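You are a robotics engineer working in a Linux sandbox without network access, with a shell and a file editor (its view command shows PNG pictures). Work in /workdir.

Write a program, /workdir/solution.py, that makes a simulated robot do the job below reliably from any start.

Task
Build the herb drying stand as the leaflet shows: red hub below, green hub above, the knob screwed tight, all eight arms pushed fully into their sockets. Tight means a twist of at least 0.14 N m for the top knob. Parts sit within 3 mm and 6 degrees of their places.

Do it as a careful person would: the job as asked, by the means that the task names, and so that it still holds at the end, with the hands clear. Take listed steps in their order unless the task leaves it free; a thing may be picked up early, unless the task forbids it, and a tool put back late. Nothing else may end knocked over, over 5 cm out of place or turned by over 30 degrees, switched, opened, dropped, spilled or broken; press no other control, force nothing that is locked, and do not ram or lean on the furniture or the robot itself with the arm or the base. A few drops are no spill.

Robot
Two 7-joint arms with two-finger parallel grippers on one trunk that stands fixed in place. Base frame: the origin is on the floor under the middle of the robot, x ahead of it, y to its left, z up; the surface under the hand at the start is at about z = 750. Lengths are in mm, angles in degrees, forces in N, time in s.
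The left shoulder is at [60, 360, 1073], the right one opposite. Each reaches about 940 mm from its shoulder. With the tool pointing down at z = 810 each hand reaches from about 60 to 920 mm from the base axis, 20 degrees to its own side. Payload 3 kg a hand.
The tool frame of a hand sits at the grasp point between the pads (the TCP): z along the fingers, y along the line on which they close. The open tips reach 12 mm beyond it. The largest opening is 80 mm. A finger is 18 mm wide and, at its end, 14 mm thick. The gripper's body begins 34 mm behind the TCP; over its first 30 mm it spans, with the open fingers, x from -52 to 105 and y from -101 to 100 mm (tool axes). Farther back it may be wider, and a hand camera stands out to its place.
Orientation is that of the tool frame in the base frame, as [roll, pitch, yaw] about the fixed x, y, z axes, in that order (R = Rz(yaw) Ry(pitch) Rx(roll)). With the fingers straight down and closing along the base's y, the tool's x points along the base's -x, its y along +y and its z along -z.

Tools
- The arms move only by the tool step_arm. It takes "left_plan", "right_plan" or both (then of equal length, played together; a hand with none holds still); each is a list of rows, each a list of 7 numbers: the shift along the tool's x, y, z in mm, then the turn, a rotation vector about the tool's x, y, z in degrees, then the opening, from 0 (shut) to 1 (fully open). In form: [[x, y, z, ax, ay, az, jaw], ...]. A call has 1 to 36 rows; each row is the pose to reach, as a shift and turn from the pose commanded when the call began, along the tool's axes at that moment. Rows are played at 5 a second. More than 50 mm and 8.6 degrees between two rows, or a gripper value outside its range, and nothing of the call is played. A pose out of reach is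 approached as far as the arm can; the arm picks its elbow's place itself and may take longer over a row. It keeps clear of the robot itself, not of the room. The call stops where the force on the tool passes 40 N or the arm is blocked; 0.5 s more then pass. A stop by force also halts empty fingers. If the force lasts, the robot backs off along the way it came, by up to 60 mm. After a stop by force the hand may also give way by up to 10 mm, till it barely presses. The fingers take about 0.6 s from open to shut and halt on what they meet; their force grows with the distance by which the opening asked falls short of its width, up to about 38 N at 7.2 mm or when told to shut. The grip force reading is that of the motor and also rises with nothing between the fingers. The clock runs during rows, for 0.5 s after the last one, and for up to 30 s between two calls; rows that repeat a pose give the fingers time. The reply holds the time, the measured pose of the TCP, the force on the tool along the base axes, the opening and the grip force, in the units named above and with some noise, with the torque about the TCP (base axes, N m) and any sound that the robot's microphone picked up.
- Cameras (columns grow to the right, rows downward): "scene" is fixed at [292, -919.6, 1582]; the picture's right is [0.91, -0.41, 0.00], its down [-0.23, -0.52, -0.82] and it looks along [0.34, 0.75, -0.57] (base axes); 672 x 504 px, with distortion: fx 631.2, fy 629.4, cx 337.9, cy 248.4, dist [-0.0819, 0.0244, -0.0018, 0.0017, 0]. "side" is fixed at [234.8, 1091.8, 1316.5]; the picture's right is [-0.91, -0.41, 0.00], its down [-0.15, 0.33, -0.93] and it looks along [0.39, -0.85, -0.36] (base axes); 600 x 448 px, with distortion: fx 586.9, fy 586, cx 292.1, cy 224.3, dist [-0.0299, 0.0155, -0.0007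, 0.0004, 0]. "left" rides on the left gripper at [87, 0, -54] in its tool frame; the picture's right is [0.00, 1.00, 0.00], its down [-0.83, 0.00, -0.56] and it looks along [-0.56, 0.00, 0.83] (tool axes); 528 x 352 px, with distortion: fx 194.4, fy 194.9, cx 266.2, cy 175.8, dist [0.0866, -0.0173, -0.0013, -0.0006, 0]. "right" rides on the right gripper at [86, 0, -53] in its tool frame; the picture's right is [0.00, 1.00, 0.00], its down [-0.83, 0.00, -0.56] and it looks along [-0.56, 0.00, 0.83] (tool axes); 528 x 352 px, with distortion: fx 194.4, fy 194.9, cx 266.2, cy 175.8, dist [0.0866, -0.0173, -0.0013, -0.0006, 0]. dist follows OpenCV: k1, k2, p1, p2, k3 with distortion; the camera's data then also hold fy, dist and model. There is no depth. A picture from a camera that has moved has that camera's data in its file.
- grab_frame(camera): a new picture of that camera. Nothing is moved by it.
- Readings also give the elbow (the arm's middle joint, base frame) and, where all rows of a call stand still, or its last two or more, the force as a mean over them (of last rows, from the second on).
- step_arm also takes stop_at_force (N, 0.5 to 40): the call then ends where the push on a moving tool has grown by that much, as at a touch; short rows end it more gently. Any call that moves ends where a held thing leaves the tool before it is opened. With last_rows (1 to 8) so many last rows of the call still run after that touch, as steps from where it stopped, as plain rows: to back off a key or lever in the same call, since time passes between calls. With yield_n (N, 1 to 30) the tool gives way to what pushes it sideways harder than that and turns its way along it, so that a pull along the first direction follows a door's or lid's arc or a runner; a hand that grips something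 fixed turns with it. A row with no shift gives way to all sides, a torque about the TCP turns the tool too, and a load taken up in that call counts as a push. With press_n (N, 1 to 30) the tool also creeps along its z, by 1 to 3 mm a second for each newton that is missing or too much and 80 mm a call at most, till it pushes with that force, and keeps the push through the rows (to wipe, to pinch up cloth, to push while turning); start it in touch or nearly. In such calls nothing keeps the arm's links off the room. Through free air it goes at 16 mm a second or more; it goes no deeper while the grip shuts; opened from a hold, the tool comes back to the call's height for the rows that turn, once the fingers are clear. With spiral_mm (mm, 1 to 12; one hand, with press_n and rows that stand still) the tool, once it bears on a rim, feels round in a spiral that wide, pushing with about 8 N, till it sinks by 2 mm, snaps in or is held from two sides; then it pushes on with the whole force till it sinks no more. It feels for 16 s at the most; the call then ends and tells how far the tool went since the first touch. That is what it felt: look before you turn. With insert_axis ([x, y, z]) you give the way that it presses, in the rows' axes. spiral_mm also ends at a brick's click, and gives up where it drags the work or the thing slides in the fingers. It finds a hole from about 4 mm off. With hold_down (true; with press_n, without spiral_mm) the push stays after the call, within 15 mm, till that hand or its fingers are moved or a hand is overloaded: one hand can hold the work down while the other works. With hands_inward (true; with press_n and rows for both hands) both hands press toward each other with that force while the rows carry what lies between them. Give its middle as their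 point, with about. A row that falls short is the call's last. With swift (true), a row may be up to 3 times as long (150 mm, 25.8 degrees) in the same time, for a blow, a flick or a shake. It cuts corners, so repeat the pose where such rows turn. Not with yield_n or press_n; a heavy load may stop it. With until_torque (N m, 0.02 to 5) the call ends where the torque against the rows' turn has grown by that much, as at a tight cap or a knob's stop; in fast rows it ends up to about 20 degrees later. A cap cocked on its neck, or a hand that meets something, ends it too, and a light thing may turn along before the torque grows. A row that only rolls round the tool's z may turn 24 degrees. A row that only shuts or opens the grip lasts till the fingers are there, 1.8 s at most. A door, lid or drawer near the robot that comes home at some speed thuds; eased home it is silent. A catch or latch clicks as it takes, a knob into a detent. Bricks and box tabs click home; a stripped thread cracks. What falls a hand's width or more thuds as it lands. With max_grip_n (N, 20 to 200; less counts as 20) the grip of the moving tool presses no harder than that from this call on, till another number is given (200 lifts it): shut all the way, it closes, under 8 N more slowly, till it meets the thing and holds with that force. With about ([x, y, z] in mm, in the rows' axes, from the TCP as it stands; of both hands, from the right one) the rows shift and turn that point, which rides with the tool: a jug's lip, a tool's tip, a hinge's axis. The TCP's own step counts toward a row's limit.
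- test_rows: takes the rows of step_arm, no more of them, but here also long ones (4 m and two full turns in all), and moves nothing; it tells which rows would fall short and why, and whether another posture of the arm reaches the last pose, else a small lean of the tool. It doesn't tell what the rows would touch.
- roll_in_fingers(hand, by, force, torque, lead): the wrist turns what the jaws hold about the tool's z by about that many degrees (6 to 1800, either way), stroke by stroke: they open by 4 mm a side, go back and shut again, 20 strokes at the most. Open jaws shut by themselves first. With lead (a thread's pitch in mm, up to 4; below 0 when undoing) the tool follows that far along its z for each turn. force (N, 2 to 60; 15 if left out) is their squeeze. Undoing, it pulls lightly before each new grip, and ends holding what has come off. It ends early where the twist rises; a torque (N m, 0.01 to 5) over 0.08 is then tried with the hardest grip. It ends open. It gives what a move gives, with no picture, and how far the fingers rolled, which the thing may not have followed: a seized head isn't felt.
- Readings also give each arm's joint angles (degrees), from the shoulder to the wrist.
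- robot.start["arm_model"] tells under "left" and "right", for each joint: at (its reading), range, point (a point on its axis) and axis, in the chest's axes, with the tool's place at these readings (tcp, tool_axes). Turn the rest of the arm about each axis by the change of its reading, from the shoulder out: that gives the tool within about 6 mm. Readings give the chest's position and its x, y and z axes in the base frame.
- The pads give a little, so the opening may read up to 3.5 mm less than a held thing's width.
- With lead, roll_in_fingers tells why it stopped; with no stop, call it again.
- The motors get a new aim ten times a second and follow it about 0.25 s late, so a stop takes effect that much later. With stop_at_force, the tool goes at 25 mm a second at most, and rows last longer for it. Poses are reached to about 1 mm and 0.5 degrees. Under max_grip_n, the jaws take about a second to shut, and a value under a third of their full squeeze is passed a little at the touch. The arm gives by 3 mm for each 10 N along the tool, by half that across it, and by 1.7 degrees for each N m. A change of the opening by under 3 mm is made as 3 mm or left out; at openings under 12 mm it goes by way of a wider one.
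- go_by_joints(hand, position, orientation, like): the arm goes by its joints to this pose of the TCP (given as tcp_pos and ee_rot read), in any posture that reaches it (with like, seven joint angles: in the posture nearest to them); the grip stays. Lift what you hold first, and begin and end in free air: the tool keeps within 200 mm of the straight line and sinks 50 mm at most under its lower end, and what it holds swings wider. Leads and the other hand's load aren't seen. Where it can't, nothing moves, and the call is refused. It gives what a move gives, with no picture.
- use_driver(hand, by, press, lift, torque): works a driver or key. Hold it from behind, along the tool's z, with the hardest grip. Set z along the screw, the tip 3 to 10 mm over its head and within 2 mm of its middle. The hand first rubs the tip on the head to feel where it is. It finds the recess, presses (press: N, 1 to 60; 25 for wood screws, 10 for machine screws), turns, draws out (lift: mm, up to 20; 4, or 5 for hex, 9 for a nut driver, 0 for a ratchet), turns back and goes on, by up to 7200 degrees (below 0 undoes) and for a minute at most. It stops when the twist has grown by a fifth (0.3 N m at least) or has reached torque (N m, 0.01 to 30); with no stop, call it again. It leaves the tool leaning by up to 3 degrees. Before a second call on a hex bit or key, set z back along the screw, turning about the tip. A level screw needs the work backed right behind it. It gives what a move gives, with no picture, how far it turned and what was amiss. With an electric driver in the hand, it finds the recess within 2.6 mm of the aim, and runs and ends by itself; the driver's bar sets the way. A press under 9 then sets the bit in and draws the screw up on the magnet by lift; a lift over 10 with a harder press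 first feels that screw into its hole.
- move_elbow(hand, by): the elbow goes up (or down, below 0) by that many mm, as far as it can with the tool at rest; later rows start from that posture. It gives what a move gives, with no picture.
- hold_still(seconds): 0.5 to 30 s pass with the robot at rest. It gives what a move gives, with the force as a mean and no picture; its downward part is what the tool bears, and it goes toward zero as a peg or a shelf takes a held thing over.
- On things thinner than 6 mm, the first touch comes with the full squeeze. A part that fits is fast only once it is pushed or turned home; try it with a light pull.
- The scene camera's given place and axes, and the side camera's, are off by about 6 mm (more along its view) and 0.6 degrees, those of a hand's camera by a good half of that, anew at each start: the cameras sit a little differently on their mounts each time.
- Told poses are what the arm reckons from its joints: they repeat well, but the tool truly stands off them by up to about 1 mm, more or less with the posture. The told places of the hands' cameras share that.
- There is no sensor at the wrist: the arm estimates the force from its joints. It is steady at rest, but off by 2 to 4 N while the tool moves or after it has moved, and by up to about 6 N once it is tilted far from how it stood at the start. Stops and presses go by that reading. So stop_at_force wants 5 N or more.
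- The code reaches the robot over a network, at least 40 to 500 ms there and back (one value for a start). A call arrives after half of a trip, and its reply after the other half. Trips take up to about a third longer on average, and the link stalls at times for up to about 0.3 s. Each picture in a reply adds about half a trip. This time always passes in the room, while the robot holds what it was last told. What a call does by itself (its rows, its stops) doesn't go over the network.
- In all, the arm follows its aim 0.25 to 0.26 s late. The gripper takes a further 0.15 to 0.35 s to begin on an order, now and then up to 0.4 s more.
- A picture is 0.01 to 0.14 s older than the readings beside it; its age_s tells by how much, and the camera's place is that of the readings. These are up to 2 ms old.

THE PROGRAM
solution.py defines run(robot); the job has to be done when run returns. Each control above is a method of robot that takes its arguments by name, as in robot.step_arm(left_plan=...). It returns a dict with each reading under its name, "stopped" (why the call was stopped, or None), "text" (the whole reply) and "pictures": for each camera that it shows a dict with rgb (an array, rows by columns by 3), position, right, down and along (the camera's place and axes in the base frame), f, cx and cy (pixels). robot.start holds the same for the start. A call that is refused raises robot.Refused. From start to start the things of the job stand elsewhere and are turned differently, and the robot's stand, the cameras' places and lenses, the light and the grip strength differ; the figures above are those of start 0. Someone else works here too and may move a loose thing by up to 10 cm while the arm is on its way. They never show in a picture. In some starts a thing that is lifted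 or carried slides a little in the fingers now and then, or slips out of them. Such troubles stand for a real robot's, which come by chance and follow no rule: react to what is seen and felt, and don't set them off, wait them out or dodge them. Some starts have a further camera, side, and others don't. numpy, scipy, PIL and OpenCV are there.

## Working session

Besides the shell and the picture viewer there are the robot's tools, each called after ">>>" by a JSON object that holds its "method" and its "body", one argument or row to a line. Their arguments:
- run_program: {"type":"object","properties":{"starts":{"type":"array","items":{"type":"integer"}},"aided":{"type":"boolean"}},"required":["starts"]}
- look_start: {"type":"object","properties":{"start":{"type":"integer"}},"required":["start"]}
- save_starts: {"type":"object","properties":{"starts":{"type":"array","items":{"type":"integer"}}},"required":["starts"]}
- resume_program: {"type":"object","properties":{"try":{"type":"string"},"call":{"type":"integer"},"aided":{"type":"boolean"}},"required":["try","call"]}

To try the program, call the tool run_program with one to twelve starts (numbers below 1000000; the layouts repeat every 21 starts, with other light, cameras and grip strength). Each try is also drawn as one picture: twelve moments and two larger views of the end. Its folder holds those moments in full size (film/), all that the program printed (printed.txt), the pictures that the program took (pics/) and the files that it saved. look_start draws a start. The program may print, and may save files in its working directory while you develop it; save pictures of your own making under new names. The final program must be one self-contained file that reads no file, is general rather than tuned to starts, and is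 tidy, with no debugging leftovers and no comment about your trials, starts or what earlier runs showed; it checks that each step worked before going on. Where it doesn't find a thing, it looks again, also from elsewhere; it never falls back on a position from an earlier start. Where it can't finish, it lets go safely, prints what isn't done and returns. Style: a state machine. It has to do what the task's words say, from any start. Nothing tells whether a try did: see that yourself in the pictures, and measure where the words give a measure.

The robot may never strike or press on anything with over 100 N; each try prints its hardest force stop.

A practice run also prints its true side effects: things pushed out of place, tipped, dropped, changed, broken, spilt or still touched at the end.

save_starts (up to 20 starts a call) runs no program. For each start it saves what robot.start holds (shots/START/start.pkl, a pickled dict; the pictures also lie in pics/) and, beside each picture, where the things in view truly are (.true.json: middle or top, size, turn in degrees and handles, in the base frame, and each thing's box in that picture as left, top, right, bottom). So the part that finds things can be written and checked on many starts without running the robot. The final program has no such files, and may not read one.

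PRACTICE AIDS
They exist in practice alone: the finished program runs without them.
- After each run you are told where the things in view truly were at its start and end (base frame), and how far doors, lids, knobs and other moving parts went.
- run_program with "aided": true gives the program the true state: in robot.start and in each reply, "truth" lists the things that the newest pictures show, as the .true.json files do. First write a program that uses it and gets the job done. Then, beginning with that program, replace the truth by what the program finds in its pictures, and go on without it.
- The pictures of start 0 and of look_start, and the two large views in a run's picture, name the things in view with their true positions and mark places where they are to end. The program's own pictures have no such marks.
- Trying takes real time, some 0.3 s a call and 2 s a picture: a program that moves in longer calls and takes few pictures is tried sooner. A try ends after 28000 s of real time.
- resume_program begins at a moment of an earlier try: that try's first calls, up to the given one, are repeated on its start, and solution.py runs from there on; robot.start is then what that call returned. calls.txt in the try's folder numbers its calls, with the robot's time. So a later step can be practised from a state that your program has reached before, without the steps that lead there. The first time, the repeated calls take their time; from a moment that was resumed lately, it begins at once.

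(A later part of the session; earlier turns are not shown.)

```bash
cd /workdir && cat src/j_bench.py src/l_job.py
```

```text
# ----------------------------------------------------------------------------
# The bench: what is where, and getting about on it
# ----------------------------------------------------------------------------

KIT = {"foot": 1, "red": 1, "green": 1, "spacer": 1, "knob": 1, "post": 1, "arm": 8}
REST_PLACES = {"arm": (20, 110), "post": (10, 175)}
HEADROOM = 25.0
TOUCH_FORCE = 10.0
GOOD, FAIR = 0.8, 0.55   # shares of a thing's edges that must be found


class Trouble(Exception):
    """A step did not go as it should."""


def vacant(body, others):
    """Whether a body's place is not already that of another."""
    taken = cKDTree(np.vstack([apply(b.T, CLOUDS[b.kind]) for b in others if b.kind != "rest"] + [FAR_AWAY]))
    return np.mean(taken.query(apply(body.T, CLOUDS[body.kind]))[0] < 8) < 0.3


def from_above(slant, slack):
    """A wish to look down at about that many degrees from the vertical."""
    return lambda way, axes: ((angle(way, Z) - slant) / slack) ** 2


def unlike(views, target):
    """A wish to look down on a target from another side than the views did, and with the hand turned otherwise."""
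    def wish(way, axes):
        cost = from_above(30, 25)(way, axes)
        for view in views:
            turned = np.degrees(Rotation.from_matrix(view.tools[view.side][:3, :3].T @ axes).magnitude())
            apart = angle(way, view.eye[:3, 3] - target)
            cost += 4 * np.exp(-(turned / 70) ** 2) + 4 * np.exp(-(apart / 30) ** 2)
        return cost
    return wish


class Bench:
    def __init__(self, robot):
        self.rig = Rig(robot)
        self.board = Board(shift(700, 0, TABLE_HEIGHT + Board.THICKNESS), (200, 450))   # the area to search at first
        self.things = []
        self.stand = {}       # the parts that are in their places, by the name of their joint
        self.looks = 0

    @property
    def held(self):
        return next((body for body in self.things if body.hand), None)

    @property
    def next_part(self):
        return next((name for name in JOINTS if name not in self.stand), None)

    def bodies(self, *skip):
        return [body for body in self.things if body not in skip]

    def loose(self, kind):
        return [body for body in self.things if body.kind == kind and body not in self.stand.values()]

    def nearer_hand(self, point):
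        return min(SIDES, key=lambda side: np.linalg.norm(point - self.rig.links[side].shoulder))

    def space(self, side, *skip, visits=None, headroom=0.0):
        visits = [self.rig.tools[OTHER[side]]] if visits is None else visits
        return Space(self.rig, self.board, side, self.bodies(*skip), visits, headroom)

    # Moving through free air

    def way_to(self, side, joints):
        return self.space(side, headroom=HEADROOM).route(self.rig.joints[side], joints, self.rig.widths[side])

    def travel(self, side, T):
        for bond in (0.12, 1.5, 0):
            joints = self.rig.links[side].easiest(T, self.rig.joints[side], bond)[1]
            way = joints is not None and self.way_to(side, joints)
            if way:
                return self.follow(side, way, T)
        raise Trouble(f"no free way for the {side} hand")

    def follow(self, side, way, T):
        """Goes through postures; the last one puts the tool at T."""
        tools = [*self.rig.links[side].forward(np.array(way))[2][:-1], T]
        for start, goal, tool in zip([self.rig.joints[side]] + way, way, tools):
            self.swing(side, start, goal, tool)

    def swing(self, side, start, goal, T):
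        """Goes from posture to posture, in parts that keep the tool near a straight line and that the robot accepts."""
        rig, middle = self.rig, (start + goal) / 2
        A, M, B = rig.links[side].forward(np.array([start, middle, goal]))[2]
        stopped = None
        whole = np.linalg.norm((M - (A + B) / 2)[:3, 3]) < 40
        if whole:
            try:
                stopped = rig.swing_to(side, T, goal)
            except rig.robot.Refused:
                whole = np.abs(goal - start).max() < 15
                stopped = whole and rig.go({side: T}, 15, stop_at_force=2 * TOUCH_FORCE)
        if stopped:
            raise Trouble(f"the {side} arm did not get through: {stopped}")
        if not whole:
            self.swing(side, start, middle, M)
            self.swing(side, middle, goal, T)

    def park(self, side):
        T = shift(480, 420 * SIGN[side], self.board.top + 270) @ turn(Z, -60 * SIGN[side]) @ DOWN
        if np.linalg.norm(self.rig.tools[side][:3, 3] - T[:3, 3]) > 30:
            self.travel(side, T)

    def watch(self, side, points, wish, distance=(105, 170), skip=(), visits=()):
        """A view from where a hand's camera sees the points well, clear of the other hand's visits, or None."""
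        self.looks += 1
        if self.rig.openings[side] < FULL_OPENING - 5:
            self.rig.grip({side: FULL_OPENING})
        space = self.space(side, visits=[self.rig.tools[OTHER[side]], *visits], headroom=HEADROOM)
        for T, joints in vantages(self.rig, space, side, points, self.bodies(*skip), wish, distance, self.looks):
            way = self.way_to(side, joints)
            if way:
                self.follow(side, way, T)
                return self.rig.look(side)
        return None

    def watch_alone(self, points, wish, side=None, **options):
        """A view of the points by the nearer empty hand, with the other one out of the way."""
        nearer = self.nearer_hand(points.mean(0))
        for side in [side] if side else [OTHER[self.held.hand]] if self.held else [nearer, OTHER[nearer]]:
            self.park(OTHER[side])
            if view := self.watch(side, points, wish, **options):
                return view
        raise Trouble("no place to look from")

    # Finding out where things are

    def overview(self):
        """Pictures from above of the board's three thirds."""
        x, y = self.board.half
        for middle in (0.64 * y, 0, -0.64 * y):
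            patch = [(u, middle + v, 15) for u in np.linspace(-x, x + 40, 5) for v in np.linspace(-y, y, 5) * 0.36]
            yield self.watch_alone(apply(self.board.T, patch), from_above(0, 18), distance=(250, 320))

    def take_stock(self, views, kinds):
        """Adds the things of these kinds that the views show and that are not yet known."""
        for kind in kinds:
            missing = KIT[kind] - sum(body.kind == kind for body in self.things)
            found = [option for view in views if missing for option in recognise(view, self.board, kind, self.things, missing + 1)]
            for _, body in sorted(found, key=first, reverse=True):
                if missing and vacant(body, self.things):
                    self.things.append(body)
                    missing -= 1

    def mark_rests(self, body):
        """Notes the blocks under a long thing that lies higher than the board."""
        if body.kind in ON_RESTS and abs(body.middle[2] - self.board.top - ON_RESTS[body.kind]) < 2.5:
            for z in REST_PLACES[body.kind]:
                rest = Body("rest", frame((*apply(body.T, z * Z)[:2], self.board.top + ON_RESTS["arm"]), body.T[:3, 2], Z))
                same = [b for b in self.loose("rest") if np.linalg.norm(b.middle - rest.middle) < 35]
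                self.things = self.bodies(*same) + [rest]

    def calibrate(self, side, foot, far_views):
        """Measures how a hand's camera really sits on its mount, from several sides of the foot."""
        rig, views, places = self.rig, [], []
        points = apply(foot.T, CLOUDS["foot"][::9])
        for _ in range(8):
            view = self.watch_alone(points, unlike(views, foot.middle), side, distance=(135, 190), skip=[foot])
            seen = Body("foot", foot.T)
            free = Free([seen], [8, 8, 5, 0.5, 0.5, 20])
            fit([view], [free], self.bodies(foot), spans=(16, 12, 8, 6))
            if measure([view], free, self.bodies(foot)) > FAIR:
                views.append(view)
                places.append(seen.T[:3, 3])
            if len(views) == 5:
                break
        else:
            raise Trouble(f"the {side} camera does not see the foot well")
        rows = np.vstack([np.hstack([np.eye(3), -view.eye[:3, :3]]) for view in views] + [np.eye(6)[3:] / 6])
        solution = np.linalg.lstsq(rows, np.r_[np.ravel(places), 0, 0, 0], rcond=None)[0]
        rig.mounts[side] = rig.mounts[side] @ pose(solution[3:])
        foot.T = pose((*solution[:2], self.board.top), seen.T[:3, :3])
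        far_views = [view for view in far_views if view.side == side]
        fit(views, [resting(foot, self.board, 3)], self.things, told_mount=rig.told_mounts[side])
        free = [resting(body, self.board, 4) for body in [foot] + self.bodies(foot) if body.kind != "rest"]
        fit(views + far_views, free, self.things, (6, 6, 4, 3, 2, 2), rig.told_mounts[side])
        if min(free[0].match([k]) for k in range(len(views))) < FAIR:
            rig.mounts[side] = rig.told_mounts[side]
            raise Trouble(f"the {side} camera's pictures of the foot disagree")

    def missing(self):
        return [kind for kind, count in KIT.items() if sum(body.kind == kind for body in self.things) < count]

    def search(self):
        """Looks over the board until every part is known."""
        views = self.overview()
        while self.missing() and (view := next(views, None)):
            self.take_stock([view], self.missing())

    def locate(self, kind, body=None):
        """A loose thing of a kind (body, if that is still to be found), measured from near, and the view of it."""
        for attempt in range(6):
            if not self.loose(kind):
                self.search()
                continue
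            body = body or self.loose(kind)[0]
            believed, others = body.middle, self.bodies(body)
            near = (150, 200) if kind == "post" else (115, 170)
            view = self.watch_alone(apply(body.T, CLOUDS[kind][::7]), from_above(20, 25), distance=near, skip=[body])
            if measure([view], resting(body, self.board, 3), others) < GOOD or kind == "arm":
                seen = [b.T for _, b in recognise(view, self.board, kind, others) if vacant(b, others)]
                body.T = best_of(view, self.board, kind, [body.T] + seen[:1], others)[1].T
            match, seen = best_of(view, self.board, kind, [body.T] + look_alikes(view, self.board, body), others)
            body.T = seen.T
            if match < FAIR:
                self.things.remove(body)
                body = None
                self.search()
            elif match > GOOD - 0.06 * attempt and np.linalg.norm(body.middle - believed) < 30:
                self.mark_rests(body)
                return body, view
        raise Trouble(f"the {kind} is not to be found")


# ----------------------------------------------------------------------------
# The job, as a state machine: each state does its step, checks it and names the next state
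# ----------------------------------------------------------------------------

MOST_TROUBLES = 8   # in one step


class Job(Handler):
    def __init__(self, robot):
        super().__init__(robot)
        self.far_views = []
        self.calibrated = set()
        self.gathered = False
        self.tight = False
        self.troubles = Counter()

    def run(self):
        state = "survey"
        while state:
            try:
                state = getattr(self, state)()
            except (Trouble, self.rig.robot.Refused) as trouble:
                print(f"{state}: {trouble}")
                self.troubles[len(self.stand)] += 1
                state = "recover" if self.troubles[len(self.stand)] <= MOST_TROUBLES else "give_up"

    def choose(self):
        if len(self.calibrated) < len(SIDES):
            return "learn_cameras" if self.loose("foot") else "survey"
        if self.held:
            wanted = "foot" in self.stand and self.gathered and self.held.kind == kind_of(self.next_part)
            return "put_in" if wanted else "lay_down"
        if "foot" not in self.stand:
            return "place_foot"
        if not self.gathered:
            return "gather"
        if "knob" in self.stand and not self.tight:
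            return "tighten"
        if self.next_part:
            return "draw_out" if self.unseated else "fetch"
        return "inspect"

    def survey(self):
        rig = self.rig
        views = [View(rig.robot.start["pictures"][s], s, dict(rig.tools), dict(rig.widths), rig.mounts) for s in SIDES]
        self.board = find_board(views) or self.board
        self.far_views = list(self.overview())
        self.board = find_board(self.far_views) or self.board
        self.take_stock(self.far_views, KIT)
        if not self.loose("foot"):
            raise Trouble("the foot is not to be found")
        return "choose"

    def learn_cameras(self):
        side = next(side for side in SIDES[::-1] if side not in self.calibrated)
        self.calibrate(side, self.loose("foot")[0], self.far_views)
        self.calibrated.add(side)
        self.board = find_board(self.far_views) or self.board
        self.foot_home = self.loose("foot")[0].T[:3, 3]
        for body in self.bodies():
            self.mark_rests(body)
        return "choose"

    def place_foot(self):
        self.slide_foot()
        return "choose"

    def gather(self):
        """Brings nearer what could not be taken once the post stands."""
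        post = Body("post", self.stand["foot"].T @ JOINTS["post"].seat)
        for name in ("red", "spacer", "green", "knob"):
            goals = seat_goals(JOINTS[name]._replace(seat=on_post(name)), post.T)
            for body in self.loose(name):
                self.things.append(post)
                plan = make_plan(self, body, goals) if body.middle[0] > post.T[0, 3] else True
                self.things.remove(post)
                if plan is None:
                    self.bring_near(*self.locate(name))
        self.gathered = True
        return "choose"

    def bring_near(self, body, view):
        plan = make_plan(self, body, self.board_goals(body), avoid=self.failed_grasps)
        if plan is None:
            raise Trouble(f"the {body.kind} lies where no hand can take it")
        self.pick_up(body, plan, view)
        self.set_down()

    def choose_arm(self, goals):
        """The loose arm that is easy to put in; far ones, and those on the side to which the socket points, go first."""
        def handicap(body):
            x, y, _ = body.middle - self.stand["foot"].middle
            return 2 * ramp(np.sign(y) * goals[0].T[1, 2], 0.3, -0.3) - x / 300

        best = np.inf, None
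        for body in sorted(self.loose("arm"), key=handicap):
            if best[0] > handicap(body) + 2.5 and (plan := make_plan(self, body, goals)):
                best = min(best, (plan.cost + handicap(body), body), key=first)
        return best[1]

    def fetch(self):
        name = self.next_part
        joint, kind = JOINTS[name], kind_of(name)
        goals = seat_goals(joint, self.stand[joint.host].T)
        body, view = self.locate(kind, self.choose_arm(goals) if kind == "arm" else None)
        plan = make_plan(self, body, goals, avoid=self.failed_grasps)
        if plan is None:
            self.bring_near(body, view)
            return "choose"
        self.pick_up(body, plan, view)
        return "put_in"

    def put_in(self):
        name = self.next_part
        joint = JOINTS[name]
        goal = self.choose_goal(seat_goals(joint, self.stand[joint.host].T))
        if goal is None:
            self.set_down()
            raise Trouble(f"the {name} could not be put in as it was held")
        self.join(name, goal)
        print(f"{name}: in place")
        return "choose"

    def tighten(self):
        self.screw_knob()
        self.tight = True
        print("knob: tight")
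        return "choose"

    def draw_out(self):
        """Takes a part that is not home out of its joint, to put it in anew."""
        name, body = self.unseated
        joint = JOINTS[name]
        view = self.watch_alone(apply(body.T, CLOUDS[body.kind][::7]), from_above(35, 30), skip=[body])
        measure([view], Free([body], [1.5] * 6), self.things)
        lift = body.T[:3, 2] * (joint.entry + HOVER + 15 - self.height_over_seat(name, body))
        plan = make_plan(self, body, seat_goals(joint, self.stand[joint.host].T), lift, self.failed_grasps)
        if plan is None:
            raise Trouble(f"the {name} is not home and cannot be taken")
        self.unseated = None
        self.pick_up(body, plan, view, lift)
        return "choose"

    def lay_down(self):
        self.set_down()
        return "recover"

    def recover(self):
        self.back_out()
        if self.held and self.troubles[len(self.stand)] % 3 == 0:
            return "lay_down"
        if "foot" in self.stand:
            left_at = self.stand["foot"].middle
            self.review()
            if len(self.stand) == 1 and np.linalg.norm(self.stand["foot"].middle - left_at) > 12:
                self.stand.clear()
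        self.tight &= "knob" in self.stand
        if self.calibrated:
            self.search()
        return "choose"

    def inspect(self):
        self.review()
        if self.next_part:
            raise Trouble(f"the {self.next_part} is not in its place")
        for side in SIDES:
            self.park(side)
        print("The stand is built.")

    def give_up(self):
        with suppress(Trouble, self.rig.robot.Refused):
            self.back_out()
            if self.held:
                self.set_down()
        with suppress(Trouble, self.rig.robot.Refused):
            if self.held:
                side = self.held.hand
                self.rig.go({side: shift(z=-300) @ self.rig.tools[side]}, 15, stop_at_force=TOUCH_FORCE)
                self.let_go()
        for side in SIDES:
            with suppress(Trouble, self.rig.robot.Refused):
                self.park(side)
        undone = [name for name in JOINTS if name not in self.stand] + ["tightening the knob"] * (not self.tight)
        print("Not done:", ", ".join(undone) or "the last check")


def run(robot):
    Job(robot).run()
```

```bash
cd /workdir && cat src/k_skills.py
```

```text
# ----------------------------------------------------------------------------
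# Handling the parts
# ----------------------------------------------------------------------------

FOOT_SHIFT, FOOT_TURN = 40.0, 23.0
SLIDE_SPREAD = (2.0, 0.7, 2.0, 1.5, 3.0, 1.5)   # how a held thing may sit otherwise than it was taken
FOOT_SPREAD = (1.5, 1.5, 0.5, 0.3, 0.3, 2.0)
LEAN_SPREAD = (1.0, 1.0, 0.6, 0.8, 0.8, 2.0)    # the post has play in the foot
KNOB_TORQUE, KNOB_LEAD = 0.22, 1.2


def in_joint(body):
    """A part that sits in its joint, free to be measured; an arm droops a little."""
    tilt = 2.5 if body.kind == "arm" else 0.7
    return Free([body], (0.5, 0.5, 2.0, tilt, tilt, 2.0), body.T @ shift(z=10))


class Handler(Bench):
    def __init__(self, robot):
        super().__init__(robot)
        self.grasp = None         # the grasp that was last chosen
        self.way_out = None       # the side of a hand that is in a tight place, and its pose outside when it holds a thing
        self.failed_grasps = []
        self.foot_home = None     # where the foot was first seen
        self.unseated = None      # the name and the body of a part that sits in its joint, but not home

    def move(self, side, T, pace, what, **options):
        """Takes a hand straight to T, and expects it to meet nothing."""
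        stopped = self.rig.go({side: T}, pace, **options)
        if stopped or np.linalg.norm(between(T, self.rig.tools[side])[:3]) > 4:
            raise Trouble(f"the {side} hand was held up {what}: {stopped or 'out of reach'}")

    # Taking and leaving

    def take(self, body, plan, view):
        """Shuts a hand on a thing, after a second look at it from where the hand sets out."""
        rig, side = self.rig, plan.side
        body.T = plan.T
        self.park(OTHER[side])
        rig.grip({side: plan.grasp.opening})
        self.travel(side, body.T @ plan.grasp.T @ shift(z=-APPROACH))
        free = Free([body], (2, 2, 2, 1.5, 1.5, 3))
        measure([view, rig.look(side)], free, self.things)
        if free.match([1]) < FAIR - 0.1:
            raise Trouble(f"the {body.kind} is no longer where it was")
        tool = body.T @ plan.grasp.T
        self.way_out, self.grasp = (side, None), plan.grasp
        self.failed_grasps.append(tool)
        self.move(side, tool @ shift(z=-14), 20, f"before the {body.kind}", stop_at_force=TOUCH_FORCE)
        self.move(side, tool, 7, f"at the {body.kind}", stop_at_force=TOUCH_FORCE)
        rig.grip({side: 0})
        if abs(rig.widths[side] - plan.grasp.width) > 3.5:
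            raise Trouble(f"the fingers shut to {rig.widths[side]:.0f} mm on the {body.kind}")
        self.failed_grasps.pop()
        body.T, body.hand = inverse(plan.grasp.T), side

    def still_held(self):
        return self.rig.widths[self.held.hand] > self.grasp.width - 6

    def expect_held(self):
        if not self.still_held():
            raise Trouble(f"the {self.held.kind} has slipped out of the fingers")

    def check_hold(self):
        """Looks how the thing sits in the fingers; gives that view."""
        self.expect_held()
        body = self.held
        view = self.rig.look(body.hand)
        if measure([view], Free([body], SLIDE_SPREAD, HERE), self.things) < FAIR:
            if measure([view], Free([body], 3 * np.array(SLIDE_SPREAD), HERE), self.things, 30) < FAIR:
                raise Trouble(f"the {body.kind} is not clearly seen in the fingers")
        return view

    def pick_up(self, body, plan, view, lift=LIFT * Z):
        self.take(body, plan, view)
        self.move(plan.side, pose(lift) @ self.rig.tools[plan.side], 15, f"lifting the {body.kind}", stop_at_force=2 * TOUCH_FORCE)
        self.way_out = None
        self.check_hold()

    def open_hand(self, side):
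        if body := self.held:
            body.T, body.hand = body.placed(self.rig.tools), None
        self.way_out = side, None
        self.rig.grip({side: self.grasp.opening})

    def let_go(self):
        """Opens the fingers and draws the hand back."""
        side, kind = self.held.hand, self.held.kind
        self.open_hand(side)
        self.move(side, self.rig.tools[side] @ shift(z=-APPROACH), 15, f"leaving the {kind}")
        self.way_out = None

    def back_out(self):
        """Frees a hand from a tight place: with the thing if that comes along easily, else without it."""
        rig = self.rig
        if self.held and not self.still_held():
            self.things.remove(self.held)
        if self.way_out:
            side, outside = self.way_out
            if not self.held or outside is None or rig.go({side: outside}, 5, stop_at_force=TOUCH_FORCE):
                self.open_hand(side)
                rig.go({side: rig.tools[side] @ shift(z=-APPROACH)}, 10, stop_at_force=2 * TOUCH_FORCE)
            self.way_out = None

    def choose_goal(self, goals):
        """The best of the goals for the held thing as it sits in the fingers now, or None."""
        body = self.held
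        grasp = self.grasp._replace(T=inverse(body.T))
        return best_goal(Reach(self.space(body.hand, body, visits=[])), grasp, goals, self.rig.joints[body.hand])[1]

    # Places on the board

    def free_places(self, body):
        """Level poses on the mat with room around them, those near to the thing and to the robot first."""
        x, y = self.board.half - 45
        places = apply(self.board.T, [(u, v, 0) for u in np.arange(-x, x, 20) for v in np.arange(-y, y, 20)])
        others = cKDTree(np.vstack([apply(b.T, CLOUDS[b.kind]) for b in self.bodies(body) if b.hand is None])[:, :2])
        room = others.query(places[:, :2])[0]
        here = apply(body.placed(self.rig.tools), MIDDLE[body.kind] * Z)
        cost = np.linalg.norm(places - here, axis=1) / 3 + places[:, 0] - 3 * np.minimum(room, 90)
        chosen = []
        for k in np.argsort(cost):
            if room[k] > 45 and all(np.linalg.norm(places[k] - place) > 55 for place in chosen):
                chosen.append(places[k])
        return [pose(place, self.board.T[:3, :3]) for place in chosen[:8]]

    def board_goals(self, body):
        """Goals for laying a thing down on the mat."""
        tree = cKDTree(np.vstack([apply(b.T, CLOUDS[b.kind]) for b in self.bodies(body) if b.hand is None]))
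        long = body.kind in ON_RESTS
        way = ways_to_lie(body.kind)[-1 if long else 0][0]
        goals = []
        for (rank, place), yaw in product(enumerate(self.free_places(body)), range(0, 360, 30)):
            T = shift(z=1) @ place @ turn(Z, yaw) @ way
            points = apply(T, CLOUDS[body.kind][::4])
            if tree.query(points)[0].min() > 12 and self.board.inside(points).min() > 5:
                rolled = [T @ turn(Z, roll) for roll in (range(0, 360, 20) if long else [0])]
                goals += [Goal(T, shift(z=LIFT) @ T, rank / 4) for T in rolled]
        return goals

    def set_down(self):
        body, side = self.held, self.held.hand
        goal = self.choose_goal(self.board_goals(body))
        if goal is None:
            raise Trouble(f"no place to lay the {body.kind} down")
        self.park(OTHER[side])
        self.travel(side, goal.before @ inverse(body.T))
        self.expect_held()
        self.way_out = side, self.rig.tools[side]
        self.rig.go({side: goal.T @ inverse(body.T)}, 10, stop_at_force=TOUCH_FORCE)
        self.let_go()

    # The foot

    def foot_goals(self, foot):
        """Poses a little nearer to the robot, turned so that one hand or the other can serve the far sockets."""
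        home, here = self.foot_home, foot.T[:3, 3]
        wanted = FOOT_TURN if home[1] > 20 else np.interp(home[1], (-150, -50), (-14, -19))
        axes = (turn(Z, np.clip(wrap(wanted - heading(foot.T[:3, 0]), 90), -FOOT_TURN, FOOT_TURN)) @ foot.T)[:3, :3]
        others = cKDTree(np.vstack([apply(b.T, CLOUDS[b.kind]) for b in self.bodies(foot)])[:, :2])
        places = [home - share * FOOT_SHIFT * turn(Z, bearing)[:3, 0]
                  for share, bearing in product((1, 0.75, 0.5, 0.25), (0, 20, -20, 40, -40))]
        goals = []
        for place in [here] + [p for p in places if others.query(np.linspace(here, p, 8)[1:, :2])[0].min() > 65]:
            far = min(np.linalg.norm((place - link.shoulder)[:2]) for link in self.rig.links.values())
            cost = (place[0] - home[0] + FOOT_SHIFT + max(far - 770, 0)) / 4
            goals.append(Goal(pose((*place[:2], here[2]), axes), foot.T, max(cost, 0)))
        return goals

    def slide_foot(self):
        foot, view = self.locate("foot")
        plan = make_plan(self, foot, self.foot_goals(foot), lift=0 * Z, avoid=self.failed_grasps)
        if plan is None:
            raise Trouble("the foot is out of reach")
        step = inverse(plan.T) @ plan.goal.T
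        self.take(foot, plan, view)
        self.move(plan.side, foot.placed(self.rig.tools) @ step @ plan.grasp.T, 5, "sliding the foot", swing=3)
        self.let_go()
        if measure([self.rig.look(plan.side)], resting(foot, self.board, 2), self.things) < FAIR:
            raise Trouble("the foot is not where it was left")
        self.stand["foot"] = foot

    # Joining a part to the stand

    def host_free(self, name):
        """A part of the stand, free to be measured; the post and all that is on it lean together."""
        host, upper = self.stand[name], list(self.stand.values())[1:]
        if name == "foot":
            return Free([host], FOOT_SPREAD, host.T, upper)
        return Free([host], LEAN_SPREAD, self.stand["post"].T @ shift(z=11), [b for b in upper if b is not host])

    def admit(self, name, body):
        """Counts a part to the stand. A hub's first socket is the one farthest from the robot."""
        if name in HUBS:
            body.T = max((body.T @ turn(Z, 90 * k) for k in range(4)), key=lambda T: (T @ socket(name, 0))[0, 3])
        self.stand[name] = body

    def height_over_seat(self, name, body):
        joint = JOINTS[name]
        return (inverse(self.stand[joint.host].T @ joint.seat) @ body.placed(self.rig.tools))[2, 3]

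    def is_home(self, name, body):
        return self.height_over_seat(name, body) < JOINTS[name].floor + 2.2

    def side_view(self, name, across):
        """The points about a joint that tell how it stands, and a wish to see them from the side, square to across."""
        joint = JOINTS[name]
        seat = self.stand[joint.host].T @ joint.seat
        low, high = (-20, ARM_LENGTH + 15) if kind_of(name) == "arm" else (joint.entry - 45, joint.entry + 35)
        points = apply(seat, [(x, y, z) for z in np.linspace(low, high, 6) for x, y in ((8, 0), (-4, 7), (-4, -7))])
        rise = 30 if name == "post" else 8

        def wish(way, axes):
            return 4 * (way @ across) ** 2 + ((90 - angle(way, seat[:3, 2]) - rise) / 30) ** 2
        return points, wish

    def leans(self, name, free):
        """Steps by which a host may have leaned away from a push along its joint, or to either side."""
        joint = JOINTS[name]
        way = frame(self.stand["foot"].T[:3, 3], Z, 1e-3 * X - (self.stand[joint.host].T @ joint.seat)[:3, 2])
        edge = way @ shift(x=25)
        tilts = product((0, 0.8, -0.8), (0.7, 1.4, 2.1, 2.8, 0, -0.7, -1.4))
        return [between(free.pivot, edge @ turn((*tilt, 0)) @ inverse(edge) @ free.pivot) for tilt in tilts]

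    def see_joint(self, name, views):
        """Measures the host and the held part together; gives the Free of each, and their covariance if both are seen."""
        free = host, part = self.host_free(JOINTS[name].host), Free([self.held], SLIDE_SPREAD, HERE)
        hints = self.leans(name, host)
        fit(views, free, self.things, (8, 6, 4, 3, 2))
        if host.in_view and host.match() < GOOD - 0.03:
            measure(views, host, self.things, 6, GOOD - 0.03, hints)
        if part.in_view and part.match() < GOOD - 0.05:
            measure(views, part, self.things, 12, GOOD - 0.05)
        variances = fit(views, free, self.things, (3, 2))[:12, :12]
        return host, part, None if any(f.in_view and f.match() < FAIR for f in free) else variances

    def gauge(self, name, views):
        """Measures a joint before it is made; gives the way across it that is least sure, and the doubt in mm."""
        joint, tools = JOINTS[name], self.rig.tools
        host, part, variances = self.see_joint(name, views)
        if variances is None:
            raise Trouble(f"the {joint.host} and the {self.held.kind} are not clearly seen together")
        mouth = self.stand[joint.host].T @ joint.seat @ shift(z=joint.entry)
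        lever = mouth[:3, :2].T @ np.hstack([-host.lever(mouth[:3, 3], tools), part.lever(mouth[:3, 3], tools)])
        doubts, ways = np.linalg.eigh(lever @ variances @ lever.T)
        return mouth[:3, :2] @ ways[:, 1], np.sqrt(doubts[1])

    def seen_height(self, name):
        """How far over its place the held part stands by both cameras; what is believed stays as it is."""
        *free, variances = self.see_joint(name, [self.rig.look(side) for side in SIDES])
        height = np.inf if variances is None else self.height_over_seat(name, self.held)
        for f in free:
            f.place(np.zeros(6))
        return height

    def tool_at(self, name, roll, height):
        """The tool's pose that holds the part at a height over its place, rolled about the joint's axis."""
        joint = JOINTS[name]
        aside = joint.aim * np.interp(joint.entry - height, (2, 6, 10), (1, 0.4, 0.15))
        return self.stand[joint.host].T @ joint.seat @ shift(x=aside, z=height) @ roll @ inverse(self.held.T)

    def slide(self, name, roll, height):
        """Takes the held part along its joint to a height, or until it meets with force; tells if it did."""
        start = self.height_over_seat(name, self.held)
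        heights = [*np.linspace(start, height, 2 + int(abs(height - start) / 2))[1:], height]
        path = [self.tool_at(name, roll, h) for h in heights]
        stopped = self.rig.play({self.held.hand: path}, stop_at_force=TOUCH_FORCE)
        self.expect_held()
        return stopped

    def push_home(self, name, roll, release):
        """Pushes the held part into its joint, a little way at first; tells if it is seen to get there."""
        joint = JOINTS[name]

        def short_of(height):
            self.slide(name, roll, height)
            return self.seen_height(name) - max(height, joint.floor)

        begun = joint.entry - (20 if joint.host == "post" else 6)
        if begun > release and short_of(begun) > 2.8:
            return False
        short = short_of(release)
        for _ in range(2):
            if joint.aim and 0.6 < short < 5:   # the post has leaned away before the push
                release -= min(short + 1, 3)
                short = short_of(release)
        return short < (1.6 if release <= joint.floor else 3)

    def join(self, name, goal):
        """Brings the held part before its joint, lines it up by both cameras, and puts it in."""
        rig, body, joint = self.rig, self.held, JOINTS[name]
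        side, helper, host = body.hand, OTHER[body.hand], self.stand[joint.host]
        step = inverse(host.T @ joint.seat) @ goal.T
        roll, release = pose(axes=step[:3, :3]), step[2, 3]
        self.park(helper)
        self.travel(side, goal.before @ inverse(body.T))
        self.gauge(name, [self.check_hold()])
        self.way_out = side, rig.tools[side]
        hover = self.tool_at(name, roll, joint.entry + HOVER + 3)
        self.move(side, hover, 10, f"before the {joint.host}", stop_at_force=TOUCH_FORCE)
        views = [rig.look(side)]
        unsure, doubt = self.gauge(name, views)[0], np.inf
        visits = [self.tool_at(name, roll, release) @ shift(z=-back) for back in (0, APPROACH)]
        while len(views) < 3 and doubt > 0.22:
            view = self.watch(helper, *self.side_view(name, unsure), (105, 260), (host, body), visits)
            if view is None:
                break
            views.append(view)
            unsure, doubt = self.gauge(name, views)

        for attempt in range(3):
            self.slide(name, roll, joint.entry + HOVER - 2)
            self.gauge(name, (views[1:-1] if attempt == 0 else []) + [rig.look(helper), rig.look(side)])
            if self.push_home(name, roll, release):
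                break
            if self.slide(name, roll, joint.entry + HOVER + 3):
                raise Trouble(f"the {name} sticks in the {joint.host}")
        else:
            raise Trouble(f"the {name} does not go in")
        self.let_go()
        self.confirm(name, body, joint.seat @ roll, [rig.look(s) for s in SIDES])

    def confirm(self, name, body, seat, views):
        """Checks that a part that was let go sits in its place, and counts it to the stand."""
        joint = JOINTS[name]
        host = self.stand[joint.host]
        free = self.host_free(joint.host)
        measure(views, free, self.bodies(body), 6, GOOD - 0.03, self.leans(name, free))
        body.T = host.T @ seat @ shift(z=joint.floor)
        if measure(views, in_joint(body), self.things) < FAIR or not self.is_home(name, body):
            raise Trouble(f"the {name} is not seen in its place")
        self.admit(name, body)

    # The knob

    def screw_knob(self):
        """Rolls the knob until the twist has risen and the knob is seen down on the green hub."""
        rig, knob, green = self.rig, self.stand["knob"], self.stand["green"]
        grasp = grasps("knob")[0]
        options, reaches = [], {side: Reach(self.space(side, knob, visits=[])) for side in SIDES}
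        for side, yaw in product(SIDES, range(0, 360, 20)):
            T = frame(apply(knob.T @ grasp.T, 0 * Z), -Z, turn(Z, yaw)[:3, 0])
            cost, joints = reaches[side](T, FULL_OPENING)
            if joints is not None and reaches[side](T @ shift(z=-APPROACH), FULL_OPENING)[1] is not None:
                options.append((cost + abs(joints[6] - (JOINT_LOW[6] + JOINT_HIGH[6]) / 2) / 60, side, T))
        if not options:
            raise Trouble("the knob cannot be reached from above")
        _, side, T = min(options, key=first)
        self.park(OTHER[side])
        rig.grip({side: grasp.opening})
        self.travel(side, T @ shift(z=-APPROACH))
        self.way_out, self.grasp = (side, None), grasp
        upright, firm = T[:3, :3], 0
        for _ in range(12):
            self.see_top(rig.look(side))
            height = self.height_over_seat("knob", knob)
            if firm == 2:
                break
            self.move(side, pose(apply(knob.T @ grasp.T, 0 * Z), upright), 15, "at the knob", stop_at_force=TOUCH_FORCE)
            turns = float(np.clip(360 * (height + 1) / KNOB_LEAD, 240, 720))
            stopped = rig.read(rig.robot.roll_in_fingers(hand=side, by=turns, torque=KNOB_TORQUE, lead=KNOB_LEAD))
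            firm = firm + 1 if "torque" in str(stopped) else 0
        if firm < 2 or height > 3.5:
            raise Trouble("the knob does not come tight")
        self.move(side, shift(z=APPROACH) @ rig.tools[side], 15, "leaving the knob")
        self.way_out = None

    def see_top(self, view):
        """Measures the green hub, and with it the whole stand, and the knob's height on it."""
        green, knob = self.stand["green"], self.stand["knob"]
        free = Free([green], (2, 2, 0.5, 0.7, 0.7, 4), green.T, [b for b in self.stand.values() if b is not green])
        if measure([view], free, self.things) < GOOD:
            free.spread = np.array([3, 3, 0.5, 0.7, 0.7, 30])
            if measure([view], free, self.things, 30) < FAIR:
                raise Trouble("the green hub is not clearly seen under the knob")
        knob.T = green.T @ shift(z=(inverse(green.T) @ knob.T)[2, 3])
        if measure([view], Free([knob], (0.4, 0.4, 3, 0.5, 0.5, 0.1)), self.things, 8) < FAIR - 0.1:
            raise Trouble("the knob is not clearly seen on the post")

    # Looking the stand over

    def find_stand(self, views):
        """Measures the stand as a whole, also where it has been shifted or turned."""
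        parts = list(self.stand.values())
        free = Free(parts, (3, 3, 0.5, 0.4, 0.4, 4), parts[0].T)
        options = [(measure(views, free, self.things, 3, GOOD), free.step)]
        if options[0][0] < GOOD - 0.1:
            seen = recognise(views[-1], self.board, "foot", self.bodies(*parts), 1)
            free.spread = np.array([100, 100, 0.5, 0.4, 0.4, 200])
            for body, yaw in product([b for _, b in seen], range(-180, 180, 10)):
                free.place(np.r_[apply(inverse(free.pivot), body.T[:3, 3])[:2], 0, 0, 0, yaw])
                options.append((measure(views[-1:], free, self.things, 1) - abs(yaw) / 3000, free.step))
        match, step = max(options, key=first)
        free.place(step)
        if len(parts) > 1:
            measure(views, Free(parts[1:], LEAN_SPREAD, parts[1].T @ shift(z=11)), self.things, 1)
        return max(match, measure(views, resting(parts[0], self.board, 1), self.things, 1)) > FAIR - 0.1

    def seen_in_joint(self, name, views):
        """The match and the body of a part that sits in its joint, at the height at which it fits the views best."""
        joint, kind, known = JOINTS[name], kind_of(name), self.stand.get(name)
        seat = known.T @ shift(z=-self.height_over_seat(name, known)) if known else self.stand[joint.host].T @ joint.seat
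        options = []
        for height in np.arange(0, joint.entry, 5):
            body = Body(kind, seat @ shift(z=height))
            others = [b for b in self.bodies(known) if b in self.stand.values() or b.hand or vacant(b, [body])]
            options.append((measure(views, in_joint(body), others, 3) - 0.04 * (height > joint.floor), body))
            if options[0][0] > GOOD and kind != "arm":
                break
        return max(options, key=first)

    def review(self):
        """Looks at the stand from three sides, and corrects what is believed of the parts that can come off it."""
        views, parts = [], list(self.stand.values())
        for _ in range(3):
            points = np.vstack([apply(body.T, CLOUDS[body.kind][::20]) for body in parts])
            views.append(self.watch_alone(points, unlike(views, points.mean(0)), distance=(190, 300), skip=parts))
            found = self.find_stand(views)
        if not found:
            raise Trouble("the stand is not to be found")
        self.unseated = None
        for name, known in reversed(list(self.stand.items())[1:]):
            if known.kind == "arm" or name == list(self.stand)[-1]:
                match, body = self.seen_in_joint(name, views)
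                if match < 0.25 or (match > GOOD - 0.1 and not self.is_home(name, body)):
                    self.things.remove(self.stand.pop(name))
        name = self.next_part
        if name and not self.held:
            match, body = self.seen_in_joint(name, views)
            aloft = [b for b in self.loose(body.kind) if b.middle[2] > self.board.top + 45]
            self.things = self.bodies(*aloft)
            if match > GOOD - 0.15:
                self.things = self.bodies(*self.loose(name)) + [body]
                if self.is_home(name, body):
                    self.admit(name, body)
                else:
                    self.unseated = name, body
```

```bash
cd /workdir && cat dev/spy.py dev/off.py dev/t11.py dev/t12.py dev/ed.py dev/show.py dev/build.py
```

```text
import pickle,time,os
np.set_printoptions(precision=2,suppress=True,linewidth=220)
class Spy:
    views=[]; t0=time.time(); job=None; calls=0; n=0; f=open('log.txt','w')
def log(*a): print(f'[{time.time()-Spy.t0:4.0f}|{Spy.job.rig.reply["time_s"]:6.1f}|c{Spy.calls}|v{len(Spy.views)-1}]',*a,file=Spy.f,flush=True)
def wrap_(cls,name,after):
    f=getattr(cls,name)
    def g(self,*a,**k):
        r=f(self,*a,**k); after(self,r,*a,**k); return r
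    setattr(cls,name,g)
def snap(job): return [(b.kind,b.T.copy(),b.hand,next((n for n,x in job.stand.items() if x is b),None)) for b in job.things]
def keep(self,v,side):
    Spy.views.append([cv2.imencode('.png',v.rgb.astype(np.uint8))[1],v.side,v.tools,dict(self.widths),v.lens,v.dist,snap(Spy.job)]); v.index=len(Spy.views)-1
wrap_(Rig,'look',keep)
def idx(views): return [getattr(v,'index',-1) for v in views]
def stamp(views):
    for v in views:
        if hasattr(v,'index'): Spy.views[v.index][6]=snap(Spy.job)
_measure=measure; _fit=fit
def measure(views,free,*a,**k):
    Spy.n+=1; r=_measure(views,free,*a,**k); Spy.n-=1
    if free.bodies[0] in Spy.job.things: log('  measure',free.bodies[0].kind,idx(views),f'{r:.2f}',free.tally[:,0].astype(int),free.step); stamp(views)
    return r
def fit(views,free,*a,**k):
    r=_fit(views,free,*a,**k)
    if not Spy.n and len(free)==2 and a[-1]==(3,2): log('  fit',idx(views),*[f'{f.bodies[0].kind} {[round(float(f.match([i])),2) for i in range(len(views))]} {f.tally[:,0].astype(int)} {f.step}' for f in free]); stamp(views)
    return r
_plan=make_plan
def make_plan(bench,body,*a,**k):
    p=_plan(bench,body,*a,**k)
    if p is None: log('  plan',body.kind,body.middle,'NONE')
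    else:
        G=p.grasp.T; log('  plan',body.kind,body.middle,f'{p.side} c{p.cost:.1f} w{p.grasp.width} lean{angle(-G[:3,2],Z):.0f} z{G[2,3]:.0f} tilt{angle(-(p.T@G)[:3,2],Z):.0f}/{angle(-(p.goal.T@G)[:3,2],Z):.0f} gc{p.goal.cost:.1f}')
    return p
_vant=vantages
def vantages(rig,space,side,points,*a):
    t=time.time(); r=_vant(rig,space,side,points,*a)
    if r:
        e=(r[0][0]@rig.mounts[side])[:3,3]-points.mean(0); log(f'  vantage {side} n{len(r)} far{np.linalg.norm(e):.0f} rise{90-angle(e,Z):.0f} head{heading(e):.0f} lean{angle(-r[0][0][:3,2],Z):.0f} {time.time()-t:.1f}s')
    return r
wrap_(Handler,'seen_in_joint',lambda s,r,name,*a:log('  in joint',name,round(r[0],2),round(s.height_over_seat(name,r[1]),1)))
wrap_(Bench,'locate',lambda s,r,*a:log('  located',r[0].kind,r[0].middle,r[0].T[:3,2]))
wrap_(Handler,'gauge',lambda s,r,*a:log('  gauge doubt',round(r[1],3)))
wrap_(Handler,'seen_height',lambda s,r,name:log('  height',round(r,1),'told',round(s.height_over_seat(name,s.held),1),'F',s.rig.forces[s.held.hand]))
wrap_(Bench,'calibrate',lambda s,r,side,*a:log('mount',side,between(s.rig.told_mounts[side],s.rig.mounts[side])))
wrap_(Bench,'take_stock',lambda s,r,*a:log('stock',[(t.kind,*t.middle.round().astype(int).tolist()) for t in s.things if t.kind!='rest']))
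wrap_(Handler,'take',lambda s,r,*a:log('  took',s.rig.widths[s.held.hand],s.rig.reply[s.held.hand+'_grip_force']))
def state_(name):
    f=getattr(Job,name)
    def g(self):
        log('==',name,self.next_part); Spy.states.append((Spy.calls,name,keepjob(self))); return f(self)
    setattr(Job,name,g)
def keepjob(j):
    d={k:v for k,v in j.__dict__.items() if k not in ('rig','board','things','stand','held','grasp','far_views','unseated','survey')}
    return pickle.dumps(dict(plain=d,things=snap(j),board=(j.board.T,j.board.half),mounts=dict(j.rig.mounts),told=j.rig.told_mounts,openings=dict(j.rig.openings),grasp=j.grasp and tuple(j.grasp),tools=j.rig.tools,joints=j.rig.joints,widths=j.rig.widths))
Spy.states=[]
for n in ('survey','learn_cameras','place_foot','gather','fetch','put_in','tighten','inspect','recover','draw_out','lay_down','give_up'):
    if hasattr(Job,n): state_(n)
import builtins
def print(*a,**k):
    if 'file' not in k: log('PRINT',*a)
    builtins.print(*a,**k)
class Count:
    def __init__(s,robot): s._r=robot; s.start=robot.start; s.Refused=robot.Refused
    def __getattr__(s,n):
        f=getattr(s._r,n)
        def g(**k):
            if Spy.job and Spy.job.rig.reply['time_s']>STOP_TIME: raise Halt
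            Spy.calls+=1; r=f(**k)
            if n!='grab_frame':
                if r['stopped']: log('  STOP',n,r['stopped'],[np.array(r[x+'_force']) for x in SIDES])
                ex=[l for l in r['text'].split('\n') if l and not l.startswith(('left_','right_','time_s','chest','stopped')) and 'joints allow' not in l]
                if ex: log('  TEXT',n,ex)
            return r
        return g
RESUME=[('025_start13',257)]
STOP_TROUBLES=5; STOP_TIME=3500
class Halt(Exception): pass
_recover=Job.recover
def recover_(self):
    Spy.troubles=getattr(Spy,'troubles',0)+1
    if Spy.troubles>=STOP_TROUBLES: 
        Spy.states.append((Spy.calls,'recover',keepjob(self)))
        for s in SIDES: self.rig.look(s)
        raise Halt
    return _recover(self)
Job.recover=recover_
def run(robot):
    robot=Count(robot); resumed=robot.start['time_s']>1
    if resumed:
        opts=[]
        for run_,call in RESUME:
            c,name,j=[s for s in pickle.load(open(f'/workdir/runs/{run_}/spy.pkl','rb'))['states'] if s[0]==call][0]; j=pickle.loads(j)
            opts.append((sum(np.linalg.norm(j['tools'][s][:3,3]-robot.start[s+'_tcp_pos']) for s in SIDES),c,name,j))
        _,c,name,j=min(opts,key=first)
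        robot.start=dict(robot.start); robot.start['pictures']={s:robot._r.grab_frame(camera=s)['pictures'][s] for s in SIDES}; Spy.calls=c+2
    job=Spy.job=Job(robot)
    if resumed:
        job.__dict__.update(j['plain']); job.board=Board(*j['board']); job.rig.mounts.update(j['mounts']); job.rig.told_mounts=j['told']; job.rig.openings=j['openings']; job.grasp=j['grasp'] and Grasp(*j['grasp'])
        for kind,T,hand,n in j['things']:
            b=Body(kind,T,hand); job.things.append(b)
            if n: job.stand[n]=b
        job.survey=lambda:name
        for h in HUBS:
            if h in job.stand and not any('arm' in n for n in job.stand): job.admit(h,job.stand[h])
    try: job.run()
    except (Trouble,Halt): pass
    except Exception:
        import traceback; log(traceback.format_exc()); print('CRASH',traceback.format_exc()[-600:])
    finally: pickle.dump(dict(views=Spy.views,mounts=job.rig.mounts,told=job.rig.told_mounts,states=Spy.states),open('spy.pkl','wb'))
from show import *
class FakeRobot:
    class Refused(Exception): pass
    def __init__(s,i): s.start=pickle.load(open(f'/workdir/shots/{i%21}/start.pkl','rb'))
def restore(run,k=-1,view=None):
    """Job as at the k-th state of a run; tools from a view."""
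    d=load(run); i=int(run.split('start')[1].split('_')[0]); job=Job(FakeRobot(i))
    c,name,j=d['states'][k]; j=pickle.loads(j)
    job.__dict__.update(j['plain']); job.board=Board(*j['board']); job.rig.mounts.update(j['mounts']); job.rig.told_mounts=j['told']; job.rig.openings=j['openings']; job.grasp=j['grasp'] and Grasp(*j['grasp'])
    for kind,T,hand,n in j['things']:
        b=Body(kind,T,hand); job.things.append(b)
        if n: job.stand[n]=b
    if 'tools' in j: job.rig.tools,job.rig.joints,job.rig.widths=j['tools'],j['joints'],j['widths']
    elif view is not None:
        job.rig.tools=dict(d['views'][view][2]); job.rig.widths=dict(d['views'][view][3])
        for s in SIDES: job.rig.joints[s]=job.rig.links[s].easiest(job.rig.tools[s])[1]
    return job,d
from off import *
def why(space,T,opening):
    boxes = hand_boxes(round(opening))
    centres, halves = boxes[:, :3], boxes[:, 12:] + 3.0 * (np.arange(len(boxes)) >= 6)[:, None]
    bg=space.board.gap(apply(T, (centres[:, None] + CORNERS * halves[:, None]).reshape(-1, 3))).reshape(-1,8).min(1)
    pts=apply(inverse(T),space.points); beyond=np.abs(pts[:,None]-centres)-halves
    d=(np.linalg.norm(np.maximum(beyond, 0), axis=2) + np.minimum(beyond.max(2), 0))
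    i,b=np.unravel_index(d.argmin(),d.shape)
    s,q=space.link.easiest(T)
    return f'board{bg.min():.1f}(box{bg.argmin()}) thing{d.min():.1f}(box{b} at {space.points[i].round()}) strain{s:.1f} arm{space.arm_gap(q) if q is not None else None}'
def state(run,name,nth=0):
    d=load(run); k=[i for i,s in enumerate(d['states']) if s[1]==name][nth]; return restore(run,k)[0]
if __name__=='__main__':
  for run in ('029_start12','029_start13','029_start5'):
    job=state(run,'put_in',-1 if run[-2:]!='11' else -1); body=job.held; name=job.next_part; joint=JOINTS[name]
    goals=seat_goals(joint,job.stand[joint.host].T); sp=job.space(body.hand,body,visits=[])
    for G,tag in ((job.grasp.T,'plan'),(inverse(body.T),'real')):
      g=min(goals,key=lambda g:(g.T@G)[2,2])
      print(run,name,tag,between(job.grasp.T,G),'cam',apply(G,[87,0,-54]))
      for T in (g.before@G,g.T@G,g.T@G@shift(z=-45)): print('    ',why(sp,T,job.grasp.opening))
    bg=job.board_goals(body); R=Reach(sp); G=inverse(body.T)
    print('  board goals',len(bg),len(job.free_places(body)))
    best=sorted(bg,key=lambda g:-sp.hand_gap(g.T@G,job.grasp.opening))[:2]
    for g in best: print('    ',why(sp,g.T@G,job.grasp.opening))
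  for run in ('029_start4','029_start6','029_start8'):
    job=state(run,'recover',0); body=job.held; sp=job.space(body.hand,body,visits=[])
    bg=job.board_goals(body)
    for G,tag in ((job.grasp.T,'plan'),(inverse(body.T),'real')):
      best=sorted(bg,key=lambda g:-sp.hand_gap(g.T@G,job.grasp.opening))[:1]
      for g in best: print(run,tag,len(bg),why(sp,g.T@G,job.grasp.opening))
from t11 import *
import time
for run,side in (('029_start10','left'),('029_start5','right')):
    job=state(run,'recover',0); rig=job.rig
    print(run,{s:(rig.tools[s][:3,3],rig.tools[s][:3,2],rig.joints[s],rig.widths[s]) for s in SIDES})
    sp=job.space(side,headroom=HEADROOM); q=rig.joints[side]; w=rig.widths[side]
    T=rig.links[side].forward(q)[2][0]
    print(' gap',sp.hand_gap(T,w),sp.arm_gap(q),why(sp,T,w))
    P=shift(480, 420 * SIGN[side], job.board.top + 270) @ turn(Z, -60 * SIGN[side]) @ DOWN
    for bond in (0.12,1.5,0):
        g=rig.links[side].easiest(P,q,bond)[1]; print(' goal',g,sp.gap(g,w))
    for dq in sp.detours(q): print('   detour',(rig.links[side].forward(dq)[2][0][:3,3]-T[:3,3]).round(),(dq-q).round(),round(sp.gap(dq,w),1),sp.clear(q,dq,w,14),sp.clear(dq,g,w,14))
def sub(f,a,b):
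    f='/workdir/'+f; s=open(f).read(); assert s.count(a)==1,(f,a,s.count(a)); open(f,'w').write(s.replace(a,b))
def between_(f,a,b,new):
    """replace from the start of a up to the start of b (or the end)"""
    f='/workdir/'+f; s=open(f).read(); assert s.count(a)==1,(f,a,s.count(a)); i=s.index(a); j=len(s) if b is None else s.index(b,i+1); open(f,'w').write(s[:i]+new+s[j:])
import sys,pickle
sys.path.insert(0,'/workdir/dev')
from build import lib
exec(lib('z')); from mont import mont
np.set_printoptions(precision=2,suppress=True,linewidth=200)
def load(run):
    d=pickle.load(open(f'/workdir/runs/{run}/spy.pkl','rb')); return d
def V(d,i):
    png,side,tools,widths,lens,dist,things=d['views'][i]
    v=View(dict(rgb=cv2.imdecode(png,1),f=lens[0,0],fy=lens[1,1],cx=lens[0,2],cy=lens[1,2],dist=dist),side,tools,widths,d['mounts'])
    return v,[Body(k,T.copy(),h) for k,T,h,n in things]
def draw(view,bodies,sc=2,marks=True):
    im=cv2.resize(view.rgb.astype(np.uint8),None,fx=sc,fy=sc,interpolation=cv2.INTER_CUBIC)
    for b in bodies if marks else ():
        if b.kind=='rest': continue
        e=Edges(view,view.eye,b,bodies)
        for p,o,h in zip(e.pixels,e.outline,e.hole): cv2.circle(im,tuple(np.round((p+.5)*sc-.5).astype(int)),1,(255,255,0) if o else (255,0,255) if h else (0,255,255),-1)
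    return im
if __name__=='__main__':
    d=load(sys.argv[1]); ids=[int(a) for a in sys.argv[2:]]
    cols=1 if len(ids)==1 else 2 if len(ids)<=6 else 3
    mont([draw(*V(d,i)) for i in ids],'/tmp/a.png',cols,{1:1,2:.75,3:.55}[cols],labels=ids)
import sys,glob
parts=sorted(glob.glob('/workdir/src/[a-z]_*.py'))
def lib(upto='z'):
    return ''.join(open(p).read() for p in parts if p.split('/')[-1][0]<=upto)
if __name__=='__main__':
    open('/workdir/solution.py','w').write(lib(sys.argv[1])+''.join('\n\n'+open(f).read() for f in sys.argv[2:]))
```

```bash
cd /workdir && for s in 1 4 5 6 8 10 11 12 13; do echo "=== $s"; grep -v "^$" 029_start$s/printed.txt | grep -E "^(\[.*\] )?[a-z_]+: " | tail -12 | cut -c1-170; done
```

```text
=== 1
=== 4
=== 5
=== 6
=== 8
=== 10
=== 11
=== 12
=== 13grep: 029_start1/printed.txt: No such file or directory
grep: 029_start4/printed.txt: No such file or directory
grep: 029_start5/printed.txt: No such file or directory
grep: 029_start6/printed.txt: No such file or directory
grep: 029_start8/printed.txt: No such file or directory
grep: 029_start10/printed.txt: No such file or directory
grep: 029_start11/printed.txt: No such file or directory
grep: 029_start12/printed.txt: No such file or directory
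grep: 029_start13/printed.txt: No such file or directory
```

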